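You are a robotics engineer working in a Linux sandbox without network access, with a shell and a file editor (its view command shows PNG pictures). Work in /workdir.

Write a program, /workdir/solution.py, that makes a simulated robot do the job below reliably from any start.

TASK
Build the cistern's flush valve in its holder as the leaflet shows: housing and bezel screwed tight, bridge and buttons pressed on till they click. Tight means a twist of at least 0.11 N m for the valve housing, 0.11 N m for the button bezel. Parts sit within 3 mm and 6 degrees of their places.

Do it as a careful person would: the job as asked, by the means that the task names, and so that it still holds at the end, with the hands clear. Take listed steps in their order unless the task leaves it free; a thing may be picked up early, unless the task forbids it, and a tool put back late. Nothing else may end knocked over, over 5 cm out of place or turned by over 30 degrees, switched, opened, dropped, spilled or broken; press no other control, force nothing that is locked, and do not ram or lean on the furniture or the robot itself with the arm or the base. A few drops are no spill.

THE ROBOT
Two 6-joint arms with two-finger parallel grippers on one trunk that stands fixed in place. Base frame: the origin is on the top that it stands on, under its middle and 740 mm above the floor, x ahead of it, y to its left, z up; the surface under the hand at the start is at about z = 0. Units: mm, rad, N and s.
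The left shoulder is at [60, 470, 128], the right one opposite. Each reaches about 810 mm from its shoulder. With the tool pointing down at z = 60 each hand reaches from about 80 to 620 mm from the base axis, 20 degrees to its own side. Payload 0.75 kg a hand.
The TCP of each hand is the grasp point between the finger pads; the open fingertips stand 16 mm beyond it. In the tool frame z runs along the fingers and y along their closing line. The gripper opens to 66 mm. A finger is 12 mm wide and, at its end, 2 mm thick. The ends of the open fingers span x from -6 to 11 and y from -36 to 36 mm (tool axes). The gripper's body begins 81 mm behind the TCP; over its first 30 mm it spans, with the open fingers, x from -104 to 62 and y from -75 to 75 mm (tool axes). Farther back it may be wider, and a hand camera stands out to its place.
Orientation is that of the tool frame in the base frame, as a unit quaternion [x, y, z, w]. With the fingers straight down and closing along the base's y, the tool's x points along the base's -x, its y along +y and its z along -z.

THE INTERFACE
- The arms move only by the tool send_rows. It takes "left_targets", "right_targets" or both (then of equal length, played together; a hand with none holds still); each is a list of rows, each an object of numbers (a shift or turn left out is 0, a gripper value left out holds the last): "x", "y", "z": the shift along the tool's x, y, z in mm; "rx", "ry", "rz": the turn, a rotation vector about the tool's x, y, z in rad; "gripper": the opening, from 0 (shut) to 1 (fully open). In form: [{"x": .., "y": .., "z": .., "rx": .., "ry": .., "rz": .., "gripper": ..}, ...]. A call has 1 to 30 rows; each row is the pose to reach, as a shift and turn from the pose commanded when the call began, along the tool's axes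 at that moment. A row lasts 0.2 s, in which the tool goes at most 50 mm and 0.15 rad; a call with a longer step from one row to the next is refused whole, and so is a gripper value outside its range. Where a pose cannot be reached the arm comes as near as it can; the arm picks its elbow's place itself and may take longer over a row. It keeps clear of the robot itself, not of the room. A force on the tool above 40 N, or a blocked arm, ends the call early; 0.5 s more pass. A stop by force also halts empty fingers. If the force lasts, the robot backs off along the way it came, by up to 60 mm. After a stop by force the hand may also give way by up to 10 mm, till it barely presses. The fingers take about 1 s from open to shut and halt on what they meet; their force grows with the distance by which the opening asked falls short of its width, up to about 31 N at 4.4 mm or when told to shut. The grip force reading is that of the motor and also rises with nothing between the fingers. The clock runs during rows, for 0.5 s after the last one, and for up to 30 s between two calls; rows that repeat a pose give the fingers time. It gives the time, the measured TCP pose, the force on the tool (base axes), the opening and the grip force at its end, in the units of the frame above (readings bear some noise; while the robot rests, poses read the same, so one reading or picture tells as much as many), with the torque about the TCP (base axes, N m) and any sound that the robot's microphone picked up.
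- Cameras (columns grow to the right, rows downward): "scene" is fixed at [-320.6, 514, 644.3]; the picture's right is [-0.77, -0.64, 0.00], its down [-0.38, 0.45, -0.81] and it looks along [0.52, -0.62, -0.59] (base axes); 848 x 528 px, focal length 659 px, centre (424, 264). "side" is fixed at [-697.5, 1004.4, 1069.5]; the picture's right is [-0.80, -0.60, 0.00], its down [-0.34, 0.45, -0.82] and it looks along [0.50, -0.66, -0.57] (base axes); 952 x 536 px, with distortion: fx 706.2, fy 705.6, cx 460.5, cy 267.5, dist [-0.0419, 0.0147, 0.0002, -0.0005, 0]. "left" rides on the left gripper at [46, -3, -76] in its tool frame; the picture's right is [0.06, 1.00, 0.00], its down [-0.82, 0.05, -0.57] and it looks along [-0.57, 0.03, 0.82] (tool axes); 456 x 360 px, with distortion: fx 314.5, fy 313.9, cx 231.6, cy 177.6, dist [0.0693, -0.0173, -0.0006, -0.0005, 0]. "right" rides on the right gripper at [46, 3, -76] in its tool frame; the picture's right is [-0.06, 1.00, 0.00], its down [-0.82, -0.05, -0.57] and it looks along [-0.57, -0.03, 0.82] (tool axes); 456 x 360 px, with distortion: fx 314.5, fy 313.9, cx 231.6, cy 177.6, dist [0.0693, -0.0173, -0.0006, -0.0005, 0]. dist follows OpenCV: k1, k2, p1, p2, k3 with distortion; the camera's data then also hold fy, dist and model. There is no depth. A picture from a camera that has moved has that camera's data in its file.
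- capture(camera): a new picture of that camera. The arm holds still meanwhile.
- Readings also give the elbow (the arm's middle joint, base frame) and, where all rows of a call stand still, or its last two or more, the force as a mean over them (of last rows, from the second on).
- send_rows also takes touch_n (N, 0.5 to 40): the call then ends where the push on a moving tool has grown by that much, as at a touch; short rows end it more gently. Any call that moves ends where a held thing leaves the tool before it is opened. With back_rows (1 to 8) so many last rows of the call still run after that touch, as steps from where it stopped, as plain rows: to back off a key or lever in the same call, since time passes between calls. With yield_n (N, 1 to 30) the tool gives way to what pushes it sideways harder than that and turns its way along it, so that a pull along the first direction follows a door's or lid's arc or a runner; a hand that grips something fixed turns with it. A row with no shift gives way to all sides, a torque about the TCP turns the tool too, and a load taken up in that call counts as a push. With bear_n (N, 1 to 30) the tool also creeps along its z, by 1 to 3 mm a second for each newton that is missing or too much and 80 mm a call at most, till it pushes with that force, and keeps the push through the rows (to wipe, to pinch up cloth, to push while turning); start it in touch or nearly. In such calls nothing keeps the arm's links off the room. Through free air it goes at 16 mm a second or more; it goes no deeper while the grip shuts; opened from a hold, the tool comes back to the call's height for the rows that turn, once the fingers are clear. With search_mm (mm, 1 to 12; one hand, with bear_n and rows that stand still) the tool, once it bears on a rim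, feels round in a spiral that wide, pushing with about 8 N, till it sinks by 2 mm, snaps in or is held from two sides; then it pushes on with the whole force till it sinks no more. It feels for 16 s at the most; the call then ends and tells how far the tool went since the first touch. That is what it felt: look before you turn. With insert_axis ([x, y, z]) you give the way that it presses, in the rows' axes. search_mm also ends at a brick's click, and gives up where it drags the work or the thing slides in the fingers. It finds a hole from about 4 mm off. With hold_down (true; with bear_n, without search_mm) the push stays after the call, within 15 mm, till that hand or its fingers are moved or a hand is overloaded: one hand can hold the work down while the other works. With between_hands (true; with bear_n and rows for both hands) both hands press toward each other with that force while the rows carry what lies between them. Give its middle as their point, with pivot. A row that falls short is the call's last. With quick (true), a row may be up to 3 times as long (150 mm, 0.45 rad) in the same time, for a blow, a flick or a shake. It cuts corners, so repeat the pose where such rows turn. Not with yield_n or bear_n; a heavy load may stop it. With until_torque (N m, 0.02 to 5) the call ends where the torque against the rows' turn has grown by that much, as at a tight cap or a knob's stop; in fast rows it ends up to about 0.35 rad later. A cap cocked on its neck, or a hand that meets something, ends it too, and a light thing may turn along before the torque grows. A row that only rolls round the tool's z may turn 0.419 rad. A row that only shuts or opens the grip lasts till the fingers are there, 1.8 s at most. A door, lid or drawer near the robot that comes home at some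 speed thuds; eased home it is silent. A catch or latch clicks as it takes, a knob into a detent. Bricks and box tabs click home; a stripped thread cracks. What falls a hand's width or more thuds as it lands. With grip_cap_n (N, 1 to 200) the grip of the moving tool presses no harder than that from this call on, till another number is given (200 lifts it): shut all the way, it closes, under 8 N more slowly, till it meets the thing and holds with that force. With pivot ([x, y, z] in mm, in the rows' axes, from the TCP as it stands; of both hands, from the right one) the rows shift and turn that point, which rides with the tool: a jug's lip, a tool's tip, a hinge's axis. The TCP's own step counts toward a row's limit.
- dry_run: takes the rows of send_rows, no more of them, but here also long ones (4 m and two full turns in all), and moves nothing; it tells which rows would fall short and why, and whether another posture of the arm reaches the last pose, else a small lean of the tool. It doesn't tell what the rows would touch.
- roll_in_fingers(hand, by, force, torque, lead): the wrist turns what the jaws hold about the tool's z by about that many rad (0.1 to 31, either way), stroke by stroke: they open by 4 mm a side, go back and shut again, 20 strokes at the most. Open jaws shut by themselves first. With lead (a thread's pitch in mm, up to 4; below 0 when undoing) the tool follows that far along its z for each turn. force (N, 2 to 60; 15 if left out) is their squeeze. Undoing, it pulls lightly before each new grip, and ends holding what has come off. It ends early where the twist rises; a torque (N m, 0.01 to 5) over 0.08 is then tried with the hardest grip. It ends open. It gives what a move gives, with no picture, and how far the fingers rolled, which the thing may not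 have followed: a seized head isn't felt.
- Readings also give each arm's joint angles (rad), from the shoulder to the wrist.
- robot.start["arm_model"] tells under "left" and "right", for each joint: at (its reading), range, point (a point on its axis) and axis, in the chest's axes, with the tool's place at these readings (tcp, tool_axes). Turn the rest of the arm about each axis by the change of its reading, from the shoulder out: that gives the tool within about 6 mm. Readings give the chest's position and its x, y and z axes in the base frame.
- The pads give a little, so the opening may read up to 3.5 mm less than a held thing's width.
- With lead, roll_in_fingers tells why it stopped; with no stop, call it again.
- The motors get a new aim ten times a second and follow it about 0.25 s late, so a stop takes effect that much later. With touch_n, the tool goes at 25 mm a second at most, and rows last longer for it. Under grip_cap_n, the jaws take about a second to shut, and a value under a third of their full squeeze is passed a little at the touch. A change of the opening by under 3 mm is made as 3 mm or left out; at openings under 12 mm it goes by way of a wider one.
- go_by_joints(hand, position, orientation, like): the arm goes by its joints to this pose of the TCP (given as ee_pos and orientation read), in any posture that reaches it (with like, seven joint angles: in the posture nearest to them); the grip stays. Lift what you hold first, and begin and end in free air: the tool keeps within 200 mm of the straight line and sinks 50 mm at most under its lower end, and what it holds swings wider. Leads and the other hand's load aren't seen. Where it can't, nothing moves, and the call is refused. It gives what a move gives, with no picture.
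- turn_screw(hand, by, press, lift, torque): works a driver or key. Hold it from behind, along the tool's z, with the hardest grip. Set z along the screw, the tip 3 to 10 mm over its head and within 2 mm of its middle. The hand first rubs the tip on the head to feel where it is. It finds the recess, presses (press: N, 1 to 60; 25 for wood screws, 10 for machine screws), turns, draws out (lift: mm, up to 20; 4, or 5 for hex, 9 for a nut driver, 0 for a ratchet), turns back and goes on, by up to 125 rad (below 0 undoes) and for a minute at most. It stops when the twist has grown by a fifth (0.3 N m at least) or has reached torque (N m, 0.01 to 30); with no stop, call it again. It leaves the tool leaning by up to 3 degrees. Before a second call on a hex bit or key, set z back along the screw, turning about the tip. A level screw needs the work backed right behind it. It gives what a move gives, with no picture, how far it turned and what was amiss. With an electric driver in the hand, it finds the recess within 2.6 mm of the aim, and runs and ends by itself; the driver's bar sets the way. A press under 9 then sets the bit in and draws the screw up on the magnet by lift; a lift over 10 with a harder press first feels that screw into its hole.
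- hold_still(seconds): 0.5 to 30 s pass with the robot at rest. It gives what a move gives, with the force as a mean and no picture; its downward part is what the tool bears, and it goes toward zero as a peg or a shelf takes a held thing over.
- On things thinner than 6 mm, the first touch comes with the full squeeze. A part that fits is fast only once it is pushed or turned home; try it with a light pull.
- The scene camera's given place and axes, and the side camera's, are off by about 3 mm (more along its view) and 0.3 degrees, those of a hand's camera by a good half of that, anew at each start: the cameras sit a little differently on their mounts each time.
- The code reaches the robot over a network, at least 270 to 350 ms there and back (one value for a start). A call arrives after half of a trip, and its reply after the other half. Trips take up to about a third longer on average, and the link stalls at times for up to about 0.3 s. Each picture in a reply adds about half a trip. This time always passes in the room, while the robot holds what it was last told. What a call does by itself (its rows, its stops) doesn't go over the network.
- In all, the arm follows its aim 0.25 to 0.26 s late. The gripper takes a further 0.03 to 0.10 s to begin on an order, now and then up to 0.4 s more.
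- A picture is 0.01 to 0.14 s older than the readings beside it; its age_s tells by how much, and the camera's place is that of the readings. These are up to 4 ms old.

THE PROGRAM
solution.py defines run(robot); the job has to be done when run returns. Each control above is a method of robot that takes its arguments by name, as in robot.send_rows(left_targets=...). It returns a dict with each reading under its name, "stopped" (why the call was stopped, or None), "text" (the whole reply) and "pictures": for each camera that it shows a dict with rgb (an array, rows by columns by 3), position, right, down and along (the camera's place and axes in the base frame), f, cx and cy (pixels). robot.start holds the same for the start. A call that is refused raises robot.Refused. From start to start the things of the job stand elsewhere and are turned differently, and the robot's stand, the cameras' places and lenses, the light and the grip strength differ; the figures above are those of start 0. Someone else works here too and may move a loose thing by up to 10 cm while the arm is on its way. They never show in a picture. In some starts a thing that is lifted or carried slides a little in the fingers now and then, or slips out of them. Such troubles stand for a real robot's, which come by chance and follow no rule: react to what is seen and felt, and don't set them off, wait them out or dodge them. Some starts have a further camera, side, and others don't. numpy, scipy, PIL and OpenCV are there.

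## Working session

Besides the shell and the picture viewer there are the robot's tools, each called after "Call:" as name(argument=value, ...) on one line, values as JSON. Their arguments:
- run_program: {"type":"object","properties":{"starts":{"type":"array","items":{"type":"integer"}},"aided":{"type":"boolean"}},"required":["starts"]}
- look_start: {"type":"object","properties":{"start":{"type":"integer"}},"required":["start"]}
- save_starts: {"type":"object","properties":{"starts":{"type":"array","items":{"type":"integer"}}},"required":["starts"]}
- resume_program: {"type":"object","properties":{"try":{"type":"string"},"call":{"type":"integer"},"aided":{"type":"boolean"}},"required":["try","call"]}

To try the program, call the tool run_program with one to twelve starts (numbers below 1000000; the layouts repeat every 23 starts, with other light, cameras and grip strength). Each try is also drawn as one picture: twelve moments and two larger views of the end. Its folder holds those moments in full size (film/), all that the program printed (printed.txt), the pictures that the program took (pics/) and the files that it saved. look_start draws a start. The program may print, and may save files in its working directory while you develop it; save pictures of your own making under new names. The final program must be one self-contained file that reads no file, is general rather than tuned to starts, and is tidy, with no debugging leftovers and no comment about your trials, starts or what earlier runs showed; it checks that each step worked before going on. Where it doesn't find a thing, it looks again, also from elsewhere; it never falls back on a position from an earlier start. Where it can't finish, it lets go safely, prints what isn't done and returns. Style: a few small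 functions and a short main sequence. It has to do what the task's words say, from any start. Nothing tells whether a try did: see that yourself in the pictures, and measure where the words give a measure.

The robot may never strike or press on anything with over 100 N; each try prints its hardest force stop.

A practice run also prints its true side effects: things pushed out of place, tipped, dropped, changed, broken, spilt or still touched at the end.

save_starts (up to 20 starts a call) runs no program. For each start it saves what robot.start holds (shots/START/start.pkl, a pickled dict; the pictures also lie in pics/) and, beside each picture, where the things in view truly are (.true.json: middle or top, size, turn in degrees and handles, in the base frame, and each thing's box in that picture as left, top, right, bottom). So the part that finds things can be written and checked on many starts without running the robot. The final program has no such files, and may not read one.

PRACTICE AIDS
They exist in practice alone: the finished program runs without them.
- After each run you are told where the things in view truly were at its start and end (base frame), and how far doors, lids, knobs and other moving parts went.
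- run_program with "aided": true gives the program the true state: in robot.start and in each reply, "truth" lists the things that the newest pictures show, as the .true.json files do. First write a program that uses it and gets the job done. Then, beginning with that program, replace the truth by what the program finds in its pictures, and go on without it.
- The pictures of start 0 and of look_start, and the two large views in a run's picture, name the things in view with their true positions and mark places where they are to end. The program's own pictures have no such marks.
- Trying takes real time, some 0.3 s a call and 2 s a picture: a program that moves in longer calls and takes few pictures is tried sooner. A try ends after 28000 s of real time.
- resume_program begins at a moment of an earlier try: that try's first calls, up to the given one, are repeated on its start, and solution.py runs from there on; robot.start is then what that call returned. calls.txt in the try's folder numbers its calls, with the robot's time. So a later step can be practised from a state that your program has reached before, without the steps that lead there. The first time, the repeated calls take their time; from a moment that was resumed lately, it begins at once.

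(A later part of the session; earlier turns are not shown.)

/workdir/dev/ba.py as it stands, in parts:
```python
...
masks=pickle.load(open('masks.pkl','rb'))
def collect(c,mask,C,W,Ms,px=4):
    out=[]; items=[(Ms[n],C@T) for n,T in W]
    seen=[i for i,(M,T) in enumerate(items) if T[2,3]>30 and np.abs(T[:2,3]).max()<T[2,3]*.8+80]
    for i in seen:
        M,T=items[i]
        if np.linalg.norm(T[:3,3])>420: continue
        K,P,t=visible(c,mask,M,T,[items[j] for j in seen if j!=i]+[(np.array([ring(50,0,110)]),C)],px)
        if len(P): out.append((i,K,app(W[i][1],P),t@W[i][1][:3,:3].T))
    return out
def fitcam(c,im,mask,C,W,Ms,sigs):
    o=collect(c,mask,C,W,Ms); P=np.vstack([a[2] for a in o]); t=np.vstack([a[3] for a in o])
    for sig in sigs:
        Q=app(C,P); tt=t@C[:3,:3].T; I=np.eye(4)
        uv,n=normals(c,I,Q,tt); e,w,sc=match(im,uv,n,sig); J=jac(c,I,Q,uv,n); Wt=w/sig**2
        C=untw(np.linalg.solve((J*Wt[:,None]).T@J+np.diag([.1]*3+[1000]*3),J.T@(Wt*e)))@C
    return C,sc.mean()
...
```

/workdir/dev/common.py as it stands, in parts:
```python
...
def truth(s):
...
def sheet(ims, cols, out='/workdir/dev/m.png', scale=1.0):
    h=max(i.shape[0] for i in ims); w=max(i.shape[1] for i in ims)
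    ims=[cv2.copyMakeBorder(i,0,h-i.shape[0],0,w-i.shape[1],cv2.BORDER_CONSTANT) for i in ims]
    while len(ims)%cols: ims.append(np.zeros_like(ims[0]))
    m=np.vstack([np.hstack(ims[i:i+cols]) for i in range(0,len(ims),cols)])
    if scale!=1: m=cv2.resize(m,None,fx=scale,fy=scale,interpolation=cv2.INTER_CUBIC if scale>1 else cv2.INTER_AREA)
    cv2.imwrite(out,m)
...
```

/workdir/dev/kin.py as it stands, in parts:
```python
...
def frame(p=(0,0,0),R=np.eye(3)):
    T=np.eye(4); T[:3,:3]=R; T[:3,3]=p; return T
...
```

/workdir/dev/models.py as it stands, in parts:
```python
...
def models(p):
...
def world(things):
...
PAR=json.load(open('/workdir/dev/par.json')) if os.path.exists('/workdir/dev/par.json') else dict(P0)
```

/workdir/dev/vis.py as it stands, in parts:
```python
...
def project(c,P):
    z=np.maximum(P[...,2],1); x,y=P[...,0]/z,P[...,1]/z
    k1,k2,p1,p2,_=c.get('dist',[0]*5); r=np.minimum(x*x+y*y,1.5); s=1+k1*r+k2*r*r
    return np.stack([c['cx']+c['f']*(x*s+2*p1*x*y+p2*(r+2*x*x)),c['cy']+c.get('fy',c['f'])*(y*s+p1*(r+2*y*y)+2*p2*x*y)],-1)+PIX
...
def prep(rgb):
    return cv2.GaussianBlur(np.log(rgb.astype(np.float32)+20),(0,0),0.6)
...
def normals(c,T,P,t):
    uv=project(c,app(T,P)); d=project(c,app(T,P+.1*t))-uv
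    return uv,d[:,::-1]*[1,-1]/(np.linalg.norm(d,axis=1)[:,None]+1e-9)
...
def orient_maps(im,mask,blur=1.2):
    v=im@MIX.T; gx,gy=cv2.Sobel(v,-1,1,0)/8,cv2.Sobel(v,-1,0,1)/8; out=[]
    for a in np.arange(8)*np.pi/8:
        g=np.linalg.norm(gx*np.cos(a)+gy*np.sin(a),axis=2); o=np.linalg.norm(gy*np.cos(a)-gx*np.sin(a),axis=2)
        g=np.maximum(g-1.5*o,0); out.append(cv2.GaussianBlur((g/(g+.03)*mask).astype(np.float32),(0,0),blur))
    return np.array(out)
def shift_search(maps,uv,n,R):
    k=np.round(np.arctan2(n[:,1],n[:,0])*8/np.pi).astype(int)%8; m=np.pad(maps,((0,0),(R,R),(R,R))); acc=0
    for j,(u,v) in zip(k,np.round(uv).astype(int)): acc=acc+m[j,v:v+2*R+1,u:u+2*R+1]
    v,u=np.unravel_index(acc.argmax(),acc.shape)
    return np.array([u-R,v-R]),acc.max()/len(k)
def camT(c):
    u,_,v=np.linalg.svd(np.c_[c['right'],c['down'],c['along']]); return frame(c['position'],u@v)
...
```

Call:
run_program(starts=[1,2,3,4,6,8,10,14,20,21], aided=true)

```text
start 1: the program ran to its end; ended at 48 s after 38 calls; force stops 0; side effects: none; picture: runs/008_start1/film.png
truly, at the start (base frame, mm): rubber seal middle [233.0, 150.0, 9.0], turned -77.0 degrees; valve piston middle [30.0, 156.0, 44.0], turned -74.0 degrees; overflow tube middle [170.0, -242.0, 63.0], turned -90.0 degrees; float middle [130.0, 194.0, 18.0], turned -121.0 degrees; stop collar middle [147.0, 324.0, 7.0], turned -56.0 degrees; push rod middle [170.0, -152.0, 30.0], turned -90.0 degrees; push rod middle [170.0, -192.0, 30.0], turned -90.0 degrees; valve housing middle [17.0, 285.0, 55.0], turned -76.0 degrees; valve bridge middle [36.0, -161.0, 17.0], turned -72.0 degrees; button bezel middle [134.0, -332.0, 22.0], turned -101.0 degrees; large flush button middle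 [-20.0, -277.0, 11.0], turned -113.0 degrees; small flush button middle [90.0, -267.0, 11.0], turned -69.0 degrees; leaflet middle [393.0, -124.0, 133.0], turned -102.0 degrees; valve outlet middle [130.0, -5.0, 81.0], turned -90.0 degrees
truly, at the end (base frame, mm): rubber seal middle [233.0, 150.0, 9.0], turned -77.0 degrees; valve piston middle [30.0, 156.0, 44.0], turned -74.0 degrees; overflow tube middle [170.0, -242.0, 63.0], turned -90.0 degrees; float middle [130.0, 194.0, 18.0], turned -121.0 degrees; stop collar middle [147.0, 324.0, 7.0], turned -56.0 degrees; push rod middle [170.0, -152.0, 30.0], turned -90.0 degrees; push rod middle [170.0, -192.0, 30.0], turned -90.0 degrees; valve housing middle [17.0, 285.0, 55.0], turned -76.0 degrees; valve bridge middle [36.0, -161.0, 17.0], turned -72.0 degrees; button bezel middle [134.0, -332.0, 22.0], turned -101.0 degrees; large flush button middle [-20.0, -277.0, 11.0], turned -113.0 degrees; small flush button middle [90.0, -267.0, 11.0], turned -69.0 degrees; leaflet middle [393.0, -124.0, 133.0], turned -102.0 degrees; valve outlet middle [130.0, -5.0, 81.0], turned -90.0 degrees

start 2: the program ran to its end; ended at 47 s after 38 calls; force stops 0; side effects: none; picture: runs/008_start2/film.png
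truly, at the start (base frame, mm): rubber seal middle [117.0, 111.0, 9.0], turned -64.0 degrees; valve piston middle [18.0, 129.0, 44.0], turned -98.0 degrees; overflow tube middle [170.0, -242.0, 63.0], turned -90.0 degrees; float middle [144.0, 185.0, 18.0], turned -92.0 degrees; stop collar middle [178.0, 363.0, 7.0], turned -96.0 degrees; push rod middle [170.0, -152.0, 30.0], turned -90.0 degrees; push rod middle [170.0, -192.0, 30.0], turned -90.0 degrees; valve housing middle [99.0, 257.0, 55.0], turned -81.0 degrees; valve bridge middle [56.0, -170.0, 17.0], turned -89.0 degrees; button bezel middle [228.0, -311.0, 22.0], turned -52.0 degrees; large flush button middle [29.0, -281.0, 11.0], turned -76.0 degrees; small flush button middle [45.0, -348.0, 11.0], turned -128.0 degrees; leaflet middle [356.0, 2.0, 133.0], turned -93.0 degrees; valve outlet middle [130.0, -6.0, 81.0], turned -90.0 degrees
truly, at the end (base frame, mm): rubber seal middle [117.0, 111.0, 9.0], turned -64.0 degrees; valve piston middle [18.0, 129.0, 44.0], turned -98.0 degrees; overflow tube middle [170.0, -242.0, 63.0], turned -90.0 degrees; float middle [144.0, 185.0, 18.0], turned -92.0 degrees; stop collar middle [178.0, 363.0, 7.0], turned -96.0 degrees; push rod middle [170.0, -152.0, 30.0], turned -90.0 degrees; push rod middle [170.0, -192.0, 30.0], turned -90.0 degrees; valve housing middle [99.0, 257.0, 55.0], turned -81.0 degrees; valve bridge middle [56.0, -170.0, 17.0], turned -89.0 degrees; button bezel middle [228.0, -311.0, 22.0], turned -52.0 degrees; large flush button middle [29.0, -281.0, 11.0], turned -76.0 degrees; small flush button middle [45.0, -348.0, 11.0], turned -128.0 degrees; valve outlet middle [130.0, -6.0, 81.0], turned -90.0 degrees; leaflet middle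 [356.0, 2.0, 133.0], turned -93.0 degrees

start 3: the program ran to its end; ended at 45 s after 38 calls; force stops 0; side effects: none; picture: runs/008_start3/film.png
truly, at the start (base frame, mm): rubber seal middle [20.0, -114.0, 9.0], turned 116.0 degrees; valve piston middle [196.0, -139.0, 44.0], turned 86.0 degrees; overflow tube middle [130.0, 242.0, 63.0], turned 90.0 degrees; float middle [135.0, -258.0, 18.0], turned 62.0 degrees; stop collar middle [221.0, -371.0, 7.0], turned 57.0 degrees; push rod middle [130.0, 152.0, 30.0], turned 90.0 degrees; push rod middle [130.0, 192.0, 30.0], turned 90.0 degrees; valve housing middle [266.0, -284.0, 55.0], turned 123.0 degrees; valve bridge middle [315.0, 175.0, 17.0], turned 106.0 degrees; button bezel middle [54.0, 318.0, 22.0], turned 121.0 degrees; large flush button middle [209.0, 181.0, 11.0], turned 134.0 degrees; small flush button middle [251.0, 361.0, 11.0], turned 46.0 degrees; valve outlet middle [170.0, 5.0, 81.0], turned 90.0 degrees
truly, at the end (base frame, mm): rubber seal middle [20.0, -114.0, 9.0], turned 116.0 degrees; valve piston middle [196.0, -139.0, 44.0], turned 86.0 degrees; overflow tube middle [130.0, 242.0, 63.0], turned 90.0 degrees; float middle [135.0, -258.0, 18.0], turned 62.0 degrees; stop collar middle [221.0, -371.0, 7.0], turned 57.0 degrees; push rod middle [130.0, 152.0, 30.0], turned 90.0 degrees; push rod middle [130.0, 192.0, 30.0], turned 90.0 degrees; valve housing middle [266.0, -284.0, 55.0], turned 123.0 degrees; valve bridge middle [315.0, 175.0, 17.0], turned 106.0 degrees; button bezel middle [54.0, 318.0, 22.0], turned 121.0 degrees; large flush button middle [209.0, 181.0, 11.0], turned 134.0 degrees; small flush button middle [251.0, 361.0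, 11.0], turned 46.0 degrees; valve outlet middle [170.0, 5.0, 81.0], turned 90.0 degrees

start 4: the program ran to its end; ended at 44 s after 38 calls; force stops 0; side effects: none; picture: runs/008_start4/film.png
truly, at the start (base frame, mm): rubber seal middle [217.0, 82.0, 9.0], turned -86.0 degrees; valve piston middle [80.0, 130.0, 44.0], turned -71.0 degrees; overflow tube middle [170.0, -242.0, 63.0], turned -90.0 degrees; float middle [209.0, 143.0, 18.0], turned -89.0 degrees; stop collar middle [228.0, 271.0, 7.0], turned -85.0 degrees; push rod middle [170.0, -152.0, 30.0], turned -90.0 degrees; push rod middle [170.0, -192.0, 30.0], turned -90.0 degrees; valve housing middle [11.0, 305.0, 55.0], turned -123.0 degrees; valve bridge middle [27.0, -138.0, 17.0], turned -83.0 degrees; button bezel middle [207.0, -362.0, 22.0], turned -60.0 degrees; large flush button middle [41.0, -254.0, 11.0], turned -57.0 degrees; small flush button middle [-12.0, -329.0, 11.0], turned -112.0 degrees; leaflet middle [381.0, -64.0, 133.0], turned -97.0 degrees; valve outlet middle [130.0, -6.0, 81.0], turned -90.0 degrees
truly, at the end (base frame, mm): rubber seal middle [217.0, 82.0, 9.0], turned -86.0 degrees; valve piston middle [80.0, 130.0, 44.0], turned -71.0 degrees; overflow tube middle [170.0, -242.0, 63.0], turned -90.0 degrees; float middle [209.0, 143.0, 18.0], turned -89.0 degrees; stop collar middle [228.0, 271.0, 7.0], turned -85.0 degrees; push rod middle [170.0, -152.0, 30.0], turned -90.0 degrees; push rod middle [170.0, -192.0, 30.0], turned -90.0 degrees; valve housing middle [11.0, 305.0, 55.0], turned -123.0 degrees; valve bridge middle [27.0, -138.0, 17.0], turned -83.0 degrees; button bezel middle [207.0, -362.0, 22.0], turned -60.0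 degrees; large flush button middle [41.0, -254.0, 11.0], turned -57.0 degrees; small flush button middle [-12.0, -329.0, 11.0], turned -112.0 degrees; leaflet middle [381.0, -64.0, 133.0], turned -97.0 degrees; valve outlet middle [130.0, -6.0, 81.0], turned -90.0 degrees

start 6: the program ran to its end; ended at 45 s after 38 calls; force stops 0; side effects: none; picture: runs/008_start6/film.png
truly, at the start (base frame, mm): rubber seal middle [101.0, -121.0, 9.0], turned 114.0 degrees; valve piston middle [212.0, -102.0, 44.0], turned 73.0 degrees; overflow tube middle [130.0, 242.0, 63.0], turned 90.0 degrees; float middle [203.0, -228.0, 18.0], turned 107.0 degrees; stop collar middle [26.0, -321.0, 7.0], turned 107.0 degrees; push rod middle [130.0, 152.0, 30.0], turned 90.0 degrees; push rod middle [130.0, 192.0, 30.0], turned 90.0 degrees; valve housing middle [292.0, -272.0, 55.0], turned 70.0 degrees; valve bridge middle [270.0, 109.0, 17.0], turned 93.0 degrees; button bezel middle [162.0, 335.0, 22.0], turned 64.0 degrees; large flush button middle [318.0, 229.0, 11.0], turned 129.0 degrees; small flush button middle [325.0, 291.0, 11.0], turned 93.0 degrees; valve outlet middle [170.0, 5.0, 81.0], turned 90.0 degrees
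truly, at the end (base frame, mm): rubber seal middle [101.0, -121.0, 9.0], turned 114.0 degrees; valve piston middle [212.0, -102.0, 44.0], turned 73.0 degrees; overflow tube middle [130.0, 242.0, 63.0], turned 90.0 degrees; float middle [203.0, -228.0, 18.0], turned 107.0 degrees; stop collar middle [26.0, -321.0, 7.0], turned 107.0 degrees; push rod middle [130.0, 152.0, 30.0], turned 90.0 degrees; push rod middle [130.0, 192.0, 30.0], turned 90.0 degrees; valve housing middle [292.0, -272.0, 55.0], turned 70.0 degrees; valve bridge middle [270.0, 109.0, 17.0], turned 93.0 degrees; button bezel middle [162.0, 335.0, 22.0], turned 64.0 degrees; large flush button middle [318.0, 229.0, 11.0], turned 129.0 degrees; small flush button middle [325.0, 291.0, 11.0], turned 93.0 degrees; valve outlet middle [170.0, 5.0, 81.0], turned 90.0 degrees

start 8: the program ran to its end; ended at 48 s after 38 calls; force stops 0; side effects: none; picture: runs/008_start8/film.png
truly, at the start (base frame, mm): rubber seal middle [119.0, 197.0, 9.0], turned -62.0 degrees; valve piston middle [44.0, 104.0, 44.0], turned -86.0 degrees; overflow tube middle [170.0, -192.0, 63.0], turned -90.0 degrees; float middle [102.0, 275.0, 18.0], turned -112.0 degrees; stop collar middle [276.0, 394.0, 7.0], turned -93.0 degrees; push rod middle [170.0, -102.0, 30.0], turned -90.0 degrees; push rod middle [170.0, -142.0, 30.0], turned -90.0 degrees; valve housing middle [-20.0, 196.0, 55.0], turned -126.0 degrees; valve bridge middle [64.0, -149.0, 17.0], turned -85.0 degrees; button bezel middle [199.0, -266.0, 22.0], turned -83.0 degrees; large flush button middle [-39.0, -164.0, 11.0], turned -77.0 degrees; small flush button middle [26.0, -272.0, 11.0], turned -88.0 degrees; leaflet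 middle [383.0, -73.0, 133.0], turned -80.0 degrees; valve outlet middle [130.0, 45.0, 81.0], turned -90.0 degrees
truly, at the end (base frame, mm): rubber seal middle [119.0, 197.0, 9.0], turned -62.0 degrees; valve piston middle [44.0, 104.0, 44.0], turned -86.0 degrees; overflow tube middle [170.0, -192.0, 63.0], turned -90.0 degrees; float middle [102.0, 275.0, 18.0], turned -112.0 degrees; stop collar middle [276.0, 394.0, 7.0], turned -93.0 degrees; push rod middle [170.0, -102.0, 30.0], turned -90.0 degrees; push rod middle [170.0, -142.0, 30.0], turned -90.0 degrees; valve housing middle [-20.0, 196.0, 55.0], turned -126.0 degrees; valve bridge middle [64.0, -149.0, 17.0], turned -85.0 degrees; button bezel middle [199.0, -266.0, 22.0], turned -83.0 degrees; large flush button middle [-39.0, -164.0, 11.0], turned -77.0 degrees; small flush button middle [26.0, -272.0, 11.0], turned -88.0 degrees; leaflet middle [383.0, -73.0, 133.0], turned -80.0 degrees; valve outlet middle [130.0, 45.0, 81.0], turned -90.0 degrees

start 10: the program ran to its end; ended at 43 s after 38 calls; force stops 0; side effects: none; picture: runs/008_start10/film.png
truly, at the start (base frame, mm): rubber seal middle [217.0, -239.0, 9.0], turned 96.0 degrees; valve piston middle [297.0, -185.0, 44.0], turned 88.0 degrees; overflow tube middle [130.0, 142.0, 63.0], turned 90.0 degrees; float middle [132.0, -269.0, 18.0], turned 120.0 degrees; stop collar middle [192.0, -372.0, 7.0], turned 67.0 degrees; push rod middle [130.0, 52.0, 30.0], turned 90.0 degrees; push rod middle [130.0, 92.0, 30.0], turned 90.0 degrees; valve housing middle [267.0, -392.0, 55.0], turned 112.0 degrees; valve bridge middle [302.0, 100.0, 17.0], turned 89.0 degrees; button bezel middle [34.0,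 259.0, 22.0], turned 72.0 degrees; large flush button middle [177.0, 228.0, 11.0], turned 92.0 degrees; small flush button middle [252.0, 193.0, 11.0], turned 100.0 degrees; valve outlet middle [170.0, -94.0, 81.0], turned 90.0 degrees
truly, at the end (base frame, mm): rubber seal middle [217.0, -239.0, 9.0], turned 96.0 degrees; valve piston middle [297.0, -185.0, 44.0], turned 88.0 degrees; overflow tube middle [130.0, 142.0, 63.0], turned 90.0 degrees; float middle [132.0, -269.0, 18.0], turned 120.0 degrees; stop collar middle [192.0, -372.0, 7.0], turned 67.0 degrees; push rod middle [130.0, 52.0, 30.0], turned 90.0 degrees; push rod middle [130.0, 92.0, 30.0], turned 90.0 degrees; valve housing middle [267.0, -392.0, 55.0], turned 112.0 degrees; valve bridge middle [302.0, 100.0, 17.0], turned 89.0 degrees; button bezel middle [34.0, 259.0, 22.0], turned 72.0 degrees; large flush button middle [177.0, 228.0, 11.0], turned 92.0 degrees; small flush button middle [252.0, 193.0, 11.0], turned 100.0 degrees; valve outlet middle [170.0, -94.0, 81.0], turned 90.0 degrees

start 14: the program ran to its end; ended at 46 s after 38 calls; force stops 0; side effects: none; picture: runs/008_start14/film.png
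truly, at the start (base frame, mm): rubber seal middle [143.0, 101.0, 9.0], turned -66.0 degrees; valve piston middle [-13.0, 90.0, 44.0], turned -65.0 degrees; overflow tube middle [170.0, -292.0, 63.0], turned -90.0 degrees; float middle [227.0, 128.0, 18.0], turned -101.0 degrees; stop collar middle [242.0, 269.0, 7.0], turned -81.0 degrees; push rod middle [170.0, -202.0, 30.0], turned -90.0 degrees; push rod middle [170.0, -242.0, 30.0], turned -90.0 degrees; valve housing middle [75.0, 198.0, 55.0], turned -119.0 degrees; valve bridge middle [28.0, -175.0, 17.0], turned -97.0 degrees; button bezel middle [229.0, -371.0, 22.0], turned -66.0 degrees; large flush button middle [-15.0, -286.0, 11.0], turned -106.0 degrees; small flush button middle [78.0, -309.0, 11.0], turned -91.0 degrees; leaflet middle [429.0, 7.0, 133.0], turned -79.0 degrees; valve outlet middle [130.0, -55.0, 81.0], turned -90.0 degrees
truly, at the end (base frame, mm): rubber seal middle [143.0, 101.0, 9.0], turned -66.0 degrees; valve piston middle [-13.0, 90.0, 44.0], turned -65.0 degrees; overflow tube middle [170.0, -292.0, 63.0], turned -90.0 degrees; float middle [227.0, 128.0, 18.0], turned -101.0 degrees; stop collar middle [242.0, 269.0, 7.0], turned -81.0 degrees; push rod middle [170.0, -202.0, 30.0], turned -90.0 degrees; push rod middle [170.0, -242.0, 30.0], turned -90.0 degrees; valve housing middle [75.0, 198.0, 55.0], turned -119.0 degrees; valve bridge middle [28.0, -175.0, 17.0], turned -97.0 degrees; button bezel middle [229.0, -371.0, 22.0], turned -66.0 degrees; large flush button middle [-15.0, -286.0, 11.0], turned -106.0 degrees; small flush button middle [78.0, -309.0, 11.0], turned -91.0 degrees; valve outlet middle [130.0, -55.0, 81.0], turned -90.0 degrees

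start 20: the program ran to its end; ended at 44 s after 38 calls; force stops 0; side effects: none; picture: runs/008_start20/film.png
truly, at the start (base frame, mm): rubber seal middle [171.0, 60.0, 9.0], turned -115.0 degrees; valve piston middle [52.0, 96.0, 44.0], turned -101.0 degrees; overflow tube middle [170.0, -292.0, 63.0], turned -90.0 degrees; float middle [123.0, 157.0, 18.0], turned -104.0 degrees; stop collar middle [110.0, 318.0, 7.0], turned -98.0 degrees; push rod middle [170.0, -202.0, 30.0], turned -90.0 degrees; push rod middle [170.0, -242.0, 30.0], turned -90.0 degrees; valve housing middle [23.0, 262.0, 55.0], turned -111.0 degrees; valve bridge middle [9.0, -145.0, 17.0], turned -69.0 degrees; button bezel middle [227.0, -412.0, 22.0], turned -101.0 degrees; large flush button middle [89.0, -266.0, 11.0], turned -99.0 degrees; small flush button middle [83.0, -315.0, 11.0], turned -121.0 degrees
truly, at the end (base frame, mm): rubber seal middle [171.0, 60.0, 9.0], turned -115.0 degrees; valve piston middle [52.0, 96.0, 44.0], turned -101.0 degrees; overflow tube middle [170.0, -292.0, 63.0], turned -90.0 degrees; float middle [123.0, 157.0, 18.0], turned -104.0 degrees; stop collar middle [110.0, 318.0, 7.0], turned -98.0 degrees; push rod middle [170.0, -202.0, 30.0], turned -90.0 degrees; push rod middle [170.0, -242.0, 30.0], turned -90.0 degrees; valve housing middle [23.0, 262.0, 55.0], turned -111.0 degrees; valve bridge middle [9.0, -145.0, 17.0], turned -69.0 degrees; button bezel middle [227.0, -412.0, 22.0], turned -101.0 degrees; large flush button middle [89.0, -266.0, 11.0], turned -99.0 degrees; small flush button middle [83.0, -315.0, 11.0], turned -121.0 degrees; valve outlet middle [130.0, -55.0, 81.0], turned -90.0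 degrees; leaflet middle [400.0, -1.0, 133.0], turned -72.0 degrees

start 21: the program ran to its end; ended at 46 s after 38 calls; force stops 0; side effects: none; picture: runs/008_start21/film.png
truly, at the start (base frame, mm): rubber seal middle [88.0, 199.0, 9.0], turned -113.0 degrees; valve piston middle [-26.0, 121.0, 44.0], turned -102.0 degrees; overflow tube middle [170.0, -192.0, 63.0], turned -90.0 degrees; float middle [156.0, 187.0, 18.0], turned -87.0 degrees; stop collar middle [26.0, 333.0, 7.0], turned -112.0 degrees; push rod middle [170.0, -102.0, 30.0], turned -90.0 degrees; push rod middle [170.0, -142.0, 30.0], turned -90.0 degrees; valve housing middle [88.0, 317.0, 55.0], turned -97.0 degrees; valve bridge middle [69.0, -133.0, 17.0], turned -94.0 degrees; button bezel middle [139.0, -295.0, 22.0], turned -97.0 degrees; large flush button middle [-35.0, -176.0, 11.0], turned -51.0 degrees; small flush button middle [-30.0, -339.0, 11.0], turned -117.0 degrees; leaflet middle [374.0, -22.0, 133.0], turned -80.0 degrees; valve outlet middle [130.0, 44.0, 81.0], turned -90.0 degrees
truly, at the end (base frame, mm): rubber seal middle [88.0, 199.0, 9.0], turned -113.0 degrees; valve piston middle [-26.0, 121.0, 44.0], turned -102.0 degrees; overflow tube middle [170.0, -192.0, 63.0], turned -90.0 degrees; float middle [156.0, 187.0, 18.0], turned -87.0 degrees; stop collar middle [26.0, 333.0, 7.0], turned -112.0 degrees; push rod middle [170.0, -102.0, 30.0], turned -90.0 degrees; push rod middle [170.0, -142.0, 30.0], turned -90.0 degrees; valve housing middle [88.0, 317.0, 55.0], turned -97.0 degrees; valve bridge middle [69.0, -133.0, 17.0], turned -94.0 degrees; button bezel middle [139.0, -295.0, 22.0], turned -97.0 degrees; large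 flush button middle [-35.0, -176.0, 11.0], turned -51.0 degrees; small flush button middle [-30.0, -339.0, 11.0], turned -117.0 degrees; valve outlet middle [130.0, 44.0, 81.0], turned -90.0 degrees; leaflet middle [374.0, -22.0, 133.0], turned -80.0 degrees
```

```bash
cd /workdir/dev && export OMP_NUM_THREADS=1 && cat > t1.py <<'E'
from common import *
ims=[]
D=pickle.load(open('../runs/008_start2/data.pkl','rb'))
ims+=[l['pic']['rgb'][::-1,::-1,::-1] for l in D['log']]
for s in (1,3,4,6,8,10,14,20,21):
    D=pickle.load(open(f'../runs/008_start{s}/data.pkl','rb'))
    ims+=[D['log'][i]['pic']['rgb'][::-1,::-1,::-1] for i in (2,10)]
sheet(ims,7,scale=.55)
E
python3 t1.py
```

```text
(no output)
```

View /workdir/dev/m.png

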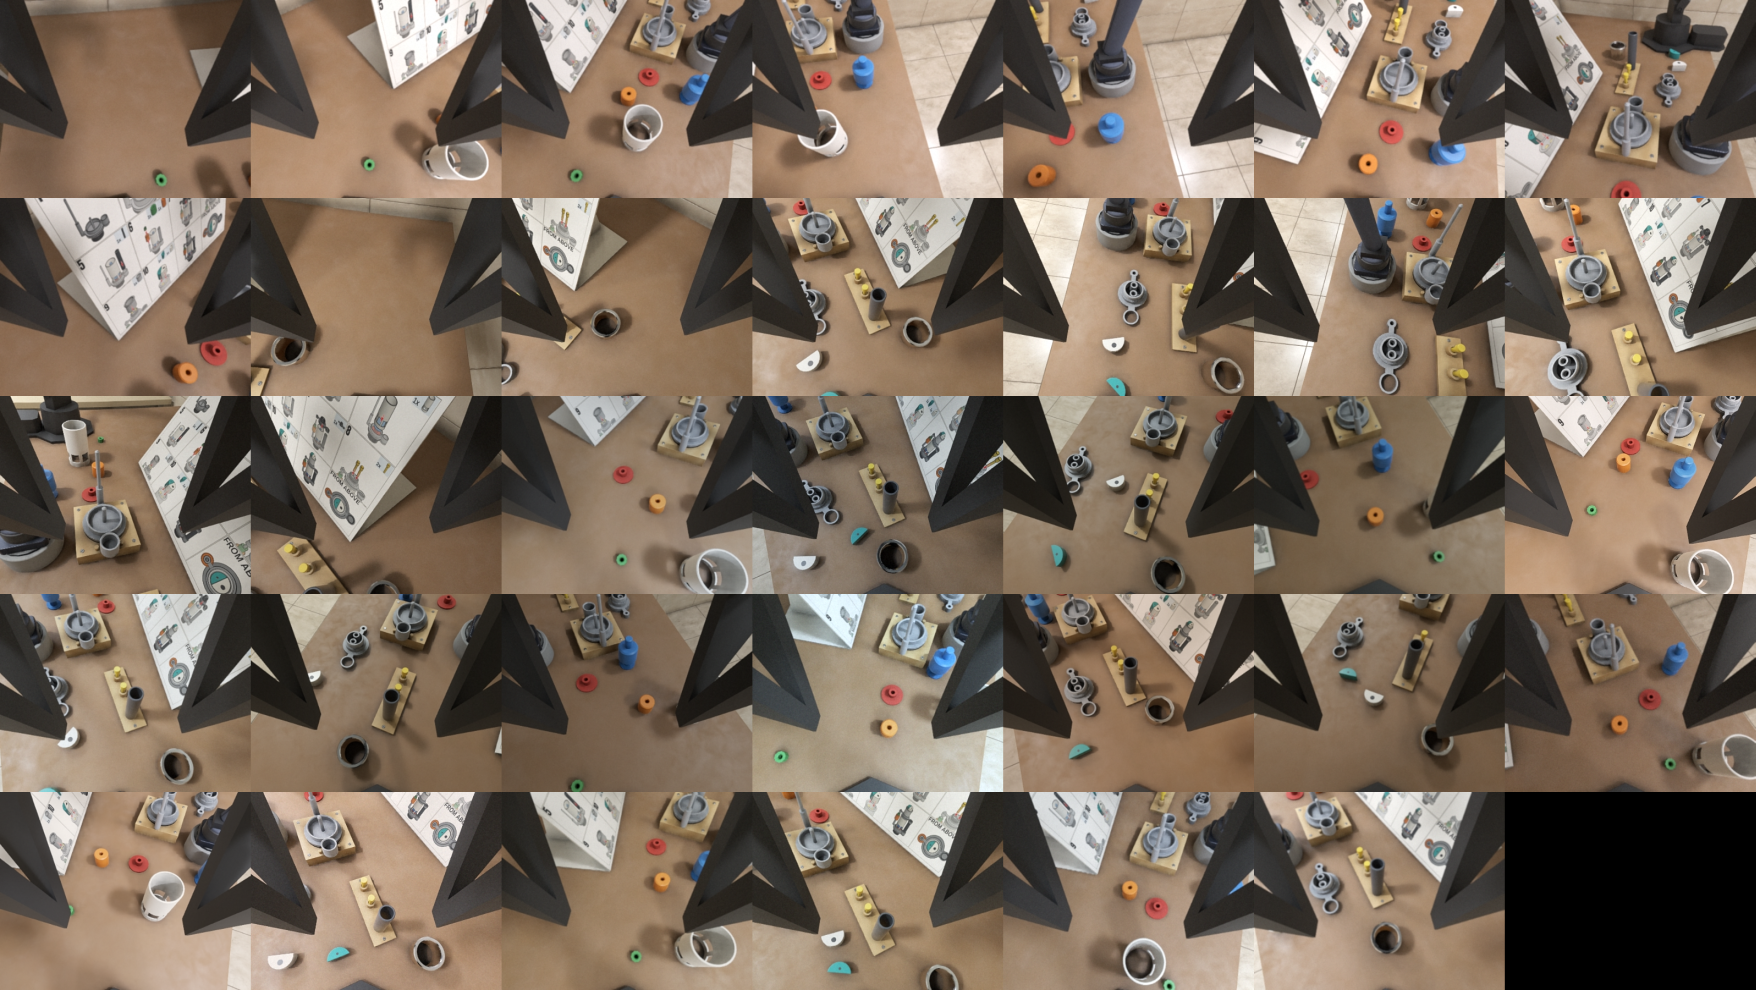

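```bash
cd /workdir/dev && export OMP_NUM_THREADS=1 && cat > col.py <<'E'
from ba import *
out=[]
for s in (1,2,3,4,6,8,10,14,20,21):
    D=pickle.load(open(f'../runs/008_start{s}/data.pkl','rb')); th=list(truth(s).values())
    if s==20: th.append(truth(14)['valve outlet'])
    W=world(th); Ms=models(PAR)
    for li,l in enumerate(D['log']):
        if li%8 in (0,1,7): continue
        c=l['pic']; im=prep(c['rgb']); mask=cv2.erode(masks[l['h']].astype(np.uint8),np.ones((21,21)))>0; C=inv(camT(c)); maps=orient_maps(im,mask,2.5); best=[]
        o=collect(c,mask,C,W,Ms,6)
        if len(o)<3: continue
        P=np.vstack([a[2] for a in o]); t=np.vstack([a[3] for a in o])
        for roll in (-.06,-.03,0,.03,.06):
            C1=frame(R=rz(roll))@C; uv,n=normals(c,C1,P,t); d,sc=shift_search(maps,np.clip(uv,0,[455,359]),n,45)
            best.append((sc,frame(R=rot([-d[1]/320,d[0]/320,0]))@C1))
        C=max(best,key=lambda b:b[0])[1]
        C,_=fitcam(c,im,mask,C,W,Ms,(6,6,6,5,4,4,3,3)); C,sc=fitcam(c,im,mask,C,W,Ms,(3,2,2,1.5,1.5,1,1))
        if sc<.5: continue
        lab=np.full(mask.shape,-1,np.int32); v=im@MIX.T
        for i in np.argsort([-np.linalg.norm((C@T)[:3,3])-1000*(n in('holder','rack')) for n,T in W]):
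            n,T=W[i]
            for so in Ms[n]:
                a=np.arange(24)*np.pi/12; p=rim(np.tile(so,(24,1)),a,so[2]-1); Q=app(C@T,np.r_[np.c_[p,0*a+so[4]],np.c_[p,0*a+so[5]]])
                if Q[:,2].min()>30: cv2.fillConvexPoly(lab,cv2.convexHull(project(c,Q).round().astype(np.int32)),int(i))
        g=np.stack(np.meshgrid(np.arange(-60,260,8),np.arange(-420,420,8),[0]),-1).reshape(-1,3); Q=app(C,g); uv=project(c,Q).astype(int); ok=(Q[:,2]>20)&(uv>=0).all(1)&(uv<[456,360]).all(1); uv=uv[ok]; uv=uv[mask[uv[:,1],uv[:,0]]]
        tv=v[uv[:,1],uv[:,0]]; tab=np.median(tv,0); out.append((s,l['h'],'abs',tab[None])); out.append((s,l['h'],'table',tv[lab[uv[:,1],uv[:,0]]<0]-tab))
        for i,(n,T) in enumerate(W):
            if ((lab==i)&mask).sum()>60: out.append((s,l['h'],n,v[(lab==i)&mask]-tab))
pickle.dump(out,open('col.pkl','wb'))
E
sed -i 's/>420: continue/>620: continue/' ba.py; python3 col.py && cat > t1.py <<'E'
from common import *
np.set_printoptions(precision=2,suppress=True,linewidth=200)
out=pickle.load(open('col.pkl','rb')); names=sorted({o[2] for o in out}); ims=[]; rng=np.random.default_rng(0)
for n in names:
    L=[o[3] for o in out if o[2]==n]; m=np.array([np.median(v,0) for v in L]); A=np.vstack([v[rng.integers(len(v),size=300)] for v in L])
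    print(f'{n:8s}',len(L),np.median(m,0),'sd of medians',m.std(0),'pix 10/90',np.percentile(A,10,axis=0),np.percentile(A,90,axis=0))
    im=np.full((260,420,3),255,np.uint8)
    for x in np.arange(-1.5,1.6,.5):
        cv2.line(im,(int(130+x*80),0),(int(130+x*80),260),(220,220,220)); cv2.line(im,(0,int(100-x*80)),(420,int(100-x*80)),(220,220,220)); cv2.line(im,(int(340+x*50),0),(int(340+x*50),260),(220,240,220))
    for P,col in ((A,(150,150,150)),(m,(0,0,255)),(np.zeros((1,3)),(255,0,0))):
        for l,a,b in P: cv2.circle(im,(int(130+a*80),int(100-b*80)),int(len(P)<200)+2*(len(P)==1),col,-1); cv2.circle(im,(int(340+l*50),int(100-b*80)),int(len(P)<200)+2*(len(P)==1),col,-1)
    cv2.putText(im,n,(5,15),0,.5,0); cv2.rectangle(im,(0,0),(419,259),0); ims.append(im)
sheet(ims,4)
E
python3 t1.py
```

```text
abs      100 [4.89 0.15 0.26] sd of medians [0.14 0.03 0.04] pix 10/90 [4.69 0.12 0.2 ] [5.05 0.2  0.3 ]
bezel    37 [-0.42 -0.03 -0.06] sd of medians [0.18 0.04 0.07] pix 10/90 [-1.33 -0.13 -0.2 ] [0.05 0.05 0.08]
bridge   73 [-0.1  -0.17 -0.28] sd of medians [0.19 0.02 0.04] pix 10/90 [-0.75 -0.2  -0.32] [ 0.28 -0.08 -0.15]
collar   28 [-0.08 -0.55 -0.1 ] sd of medians [0.2  0.08 0.05] pix 10/90 [-0.79 -0.65 -0.14] [ 0.07 -0.29  0.03]
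float    61 [-0.15  0.21  0.47] sd of medians [0.25 0.07 0.09] pix 10/90 [-0.63  0.1   0.27] [0.17 0.36 0.67]
holder   98 [ 0.08 -0.03  0.04] sd of medians [0.11 0.01 0.03] pix 10/90 [-0.54 -0.07 -0.04] [0.32 0.05 0.17]
housing  43 [ 0.05 -0.1  -0.15] sd of medians [0.17 0.03 0.04] pix 10/90 [-0.51 -0.15 -0.22] [ 0.38 -0.03 -0.06]
large    44 [ 0.43 -0.15 -0.24] sd of medians [0.23 0.02 0.05] pix 10/90 [-0.23 -0.17 -0.28] [ 0.61 -0.06 -0.1 ]
outlet   93 [-0.01 -0.18 -0.29] sd of medians [0.12 0.02 0.03] pix 10/90 [-0.47 -0.2  -0.33] [ 0.25 -0.12 -0.19]
piston   66 [-0.2  -0.49 -0.71] sd of medians [0.25 0.12 0.14] pix 10/90 [-0.69 -0.63 -0.85] [ 0.19 -0.21 -0.4 ]
rack     87 [ 0.13 -0.02  0.06] sd of medians [0.09 0.01 0.03] pix 10/90 [-0.29 -0.06  0.  ] [0.26 0.02 0.14]
rod      121 [ 0.11 -0.04  0.43] sd of medians [0.11 0.03 0.1 ] pix 10/90 [-0.24 -0.09  0.13] [0.28 0.02 0.58]
seal     73 [-0.21  0.55  0.17] sd of medians [0.07 0.09 0.06] pix 10/90 [-0.62  0.4   0.11] [-0.07  0.65  0.25]
small    32 [-0.06 -0.71 -0.53] sd of medians [0.19 0.1  0.07] pix 10/90 [-0.59 -0.83 -0.6 ] [ 0.15 -0.3  -0.23]
table    100 [0.   0.01 0.  ] sd of medians [0. 0. 0.] pix 10/90 [-0.41 -0.07 -0.12] [0.13 0.03 0.05]
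tube     50 [-0.38 -0.1  -0.17] sd of medians [0.17 0.04 0.1 ] pix 10/90 [-0.88 -0.18 -0.32] [-0.14 -0.02  0.02]
```

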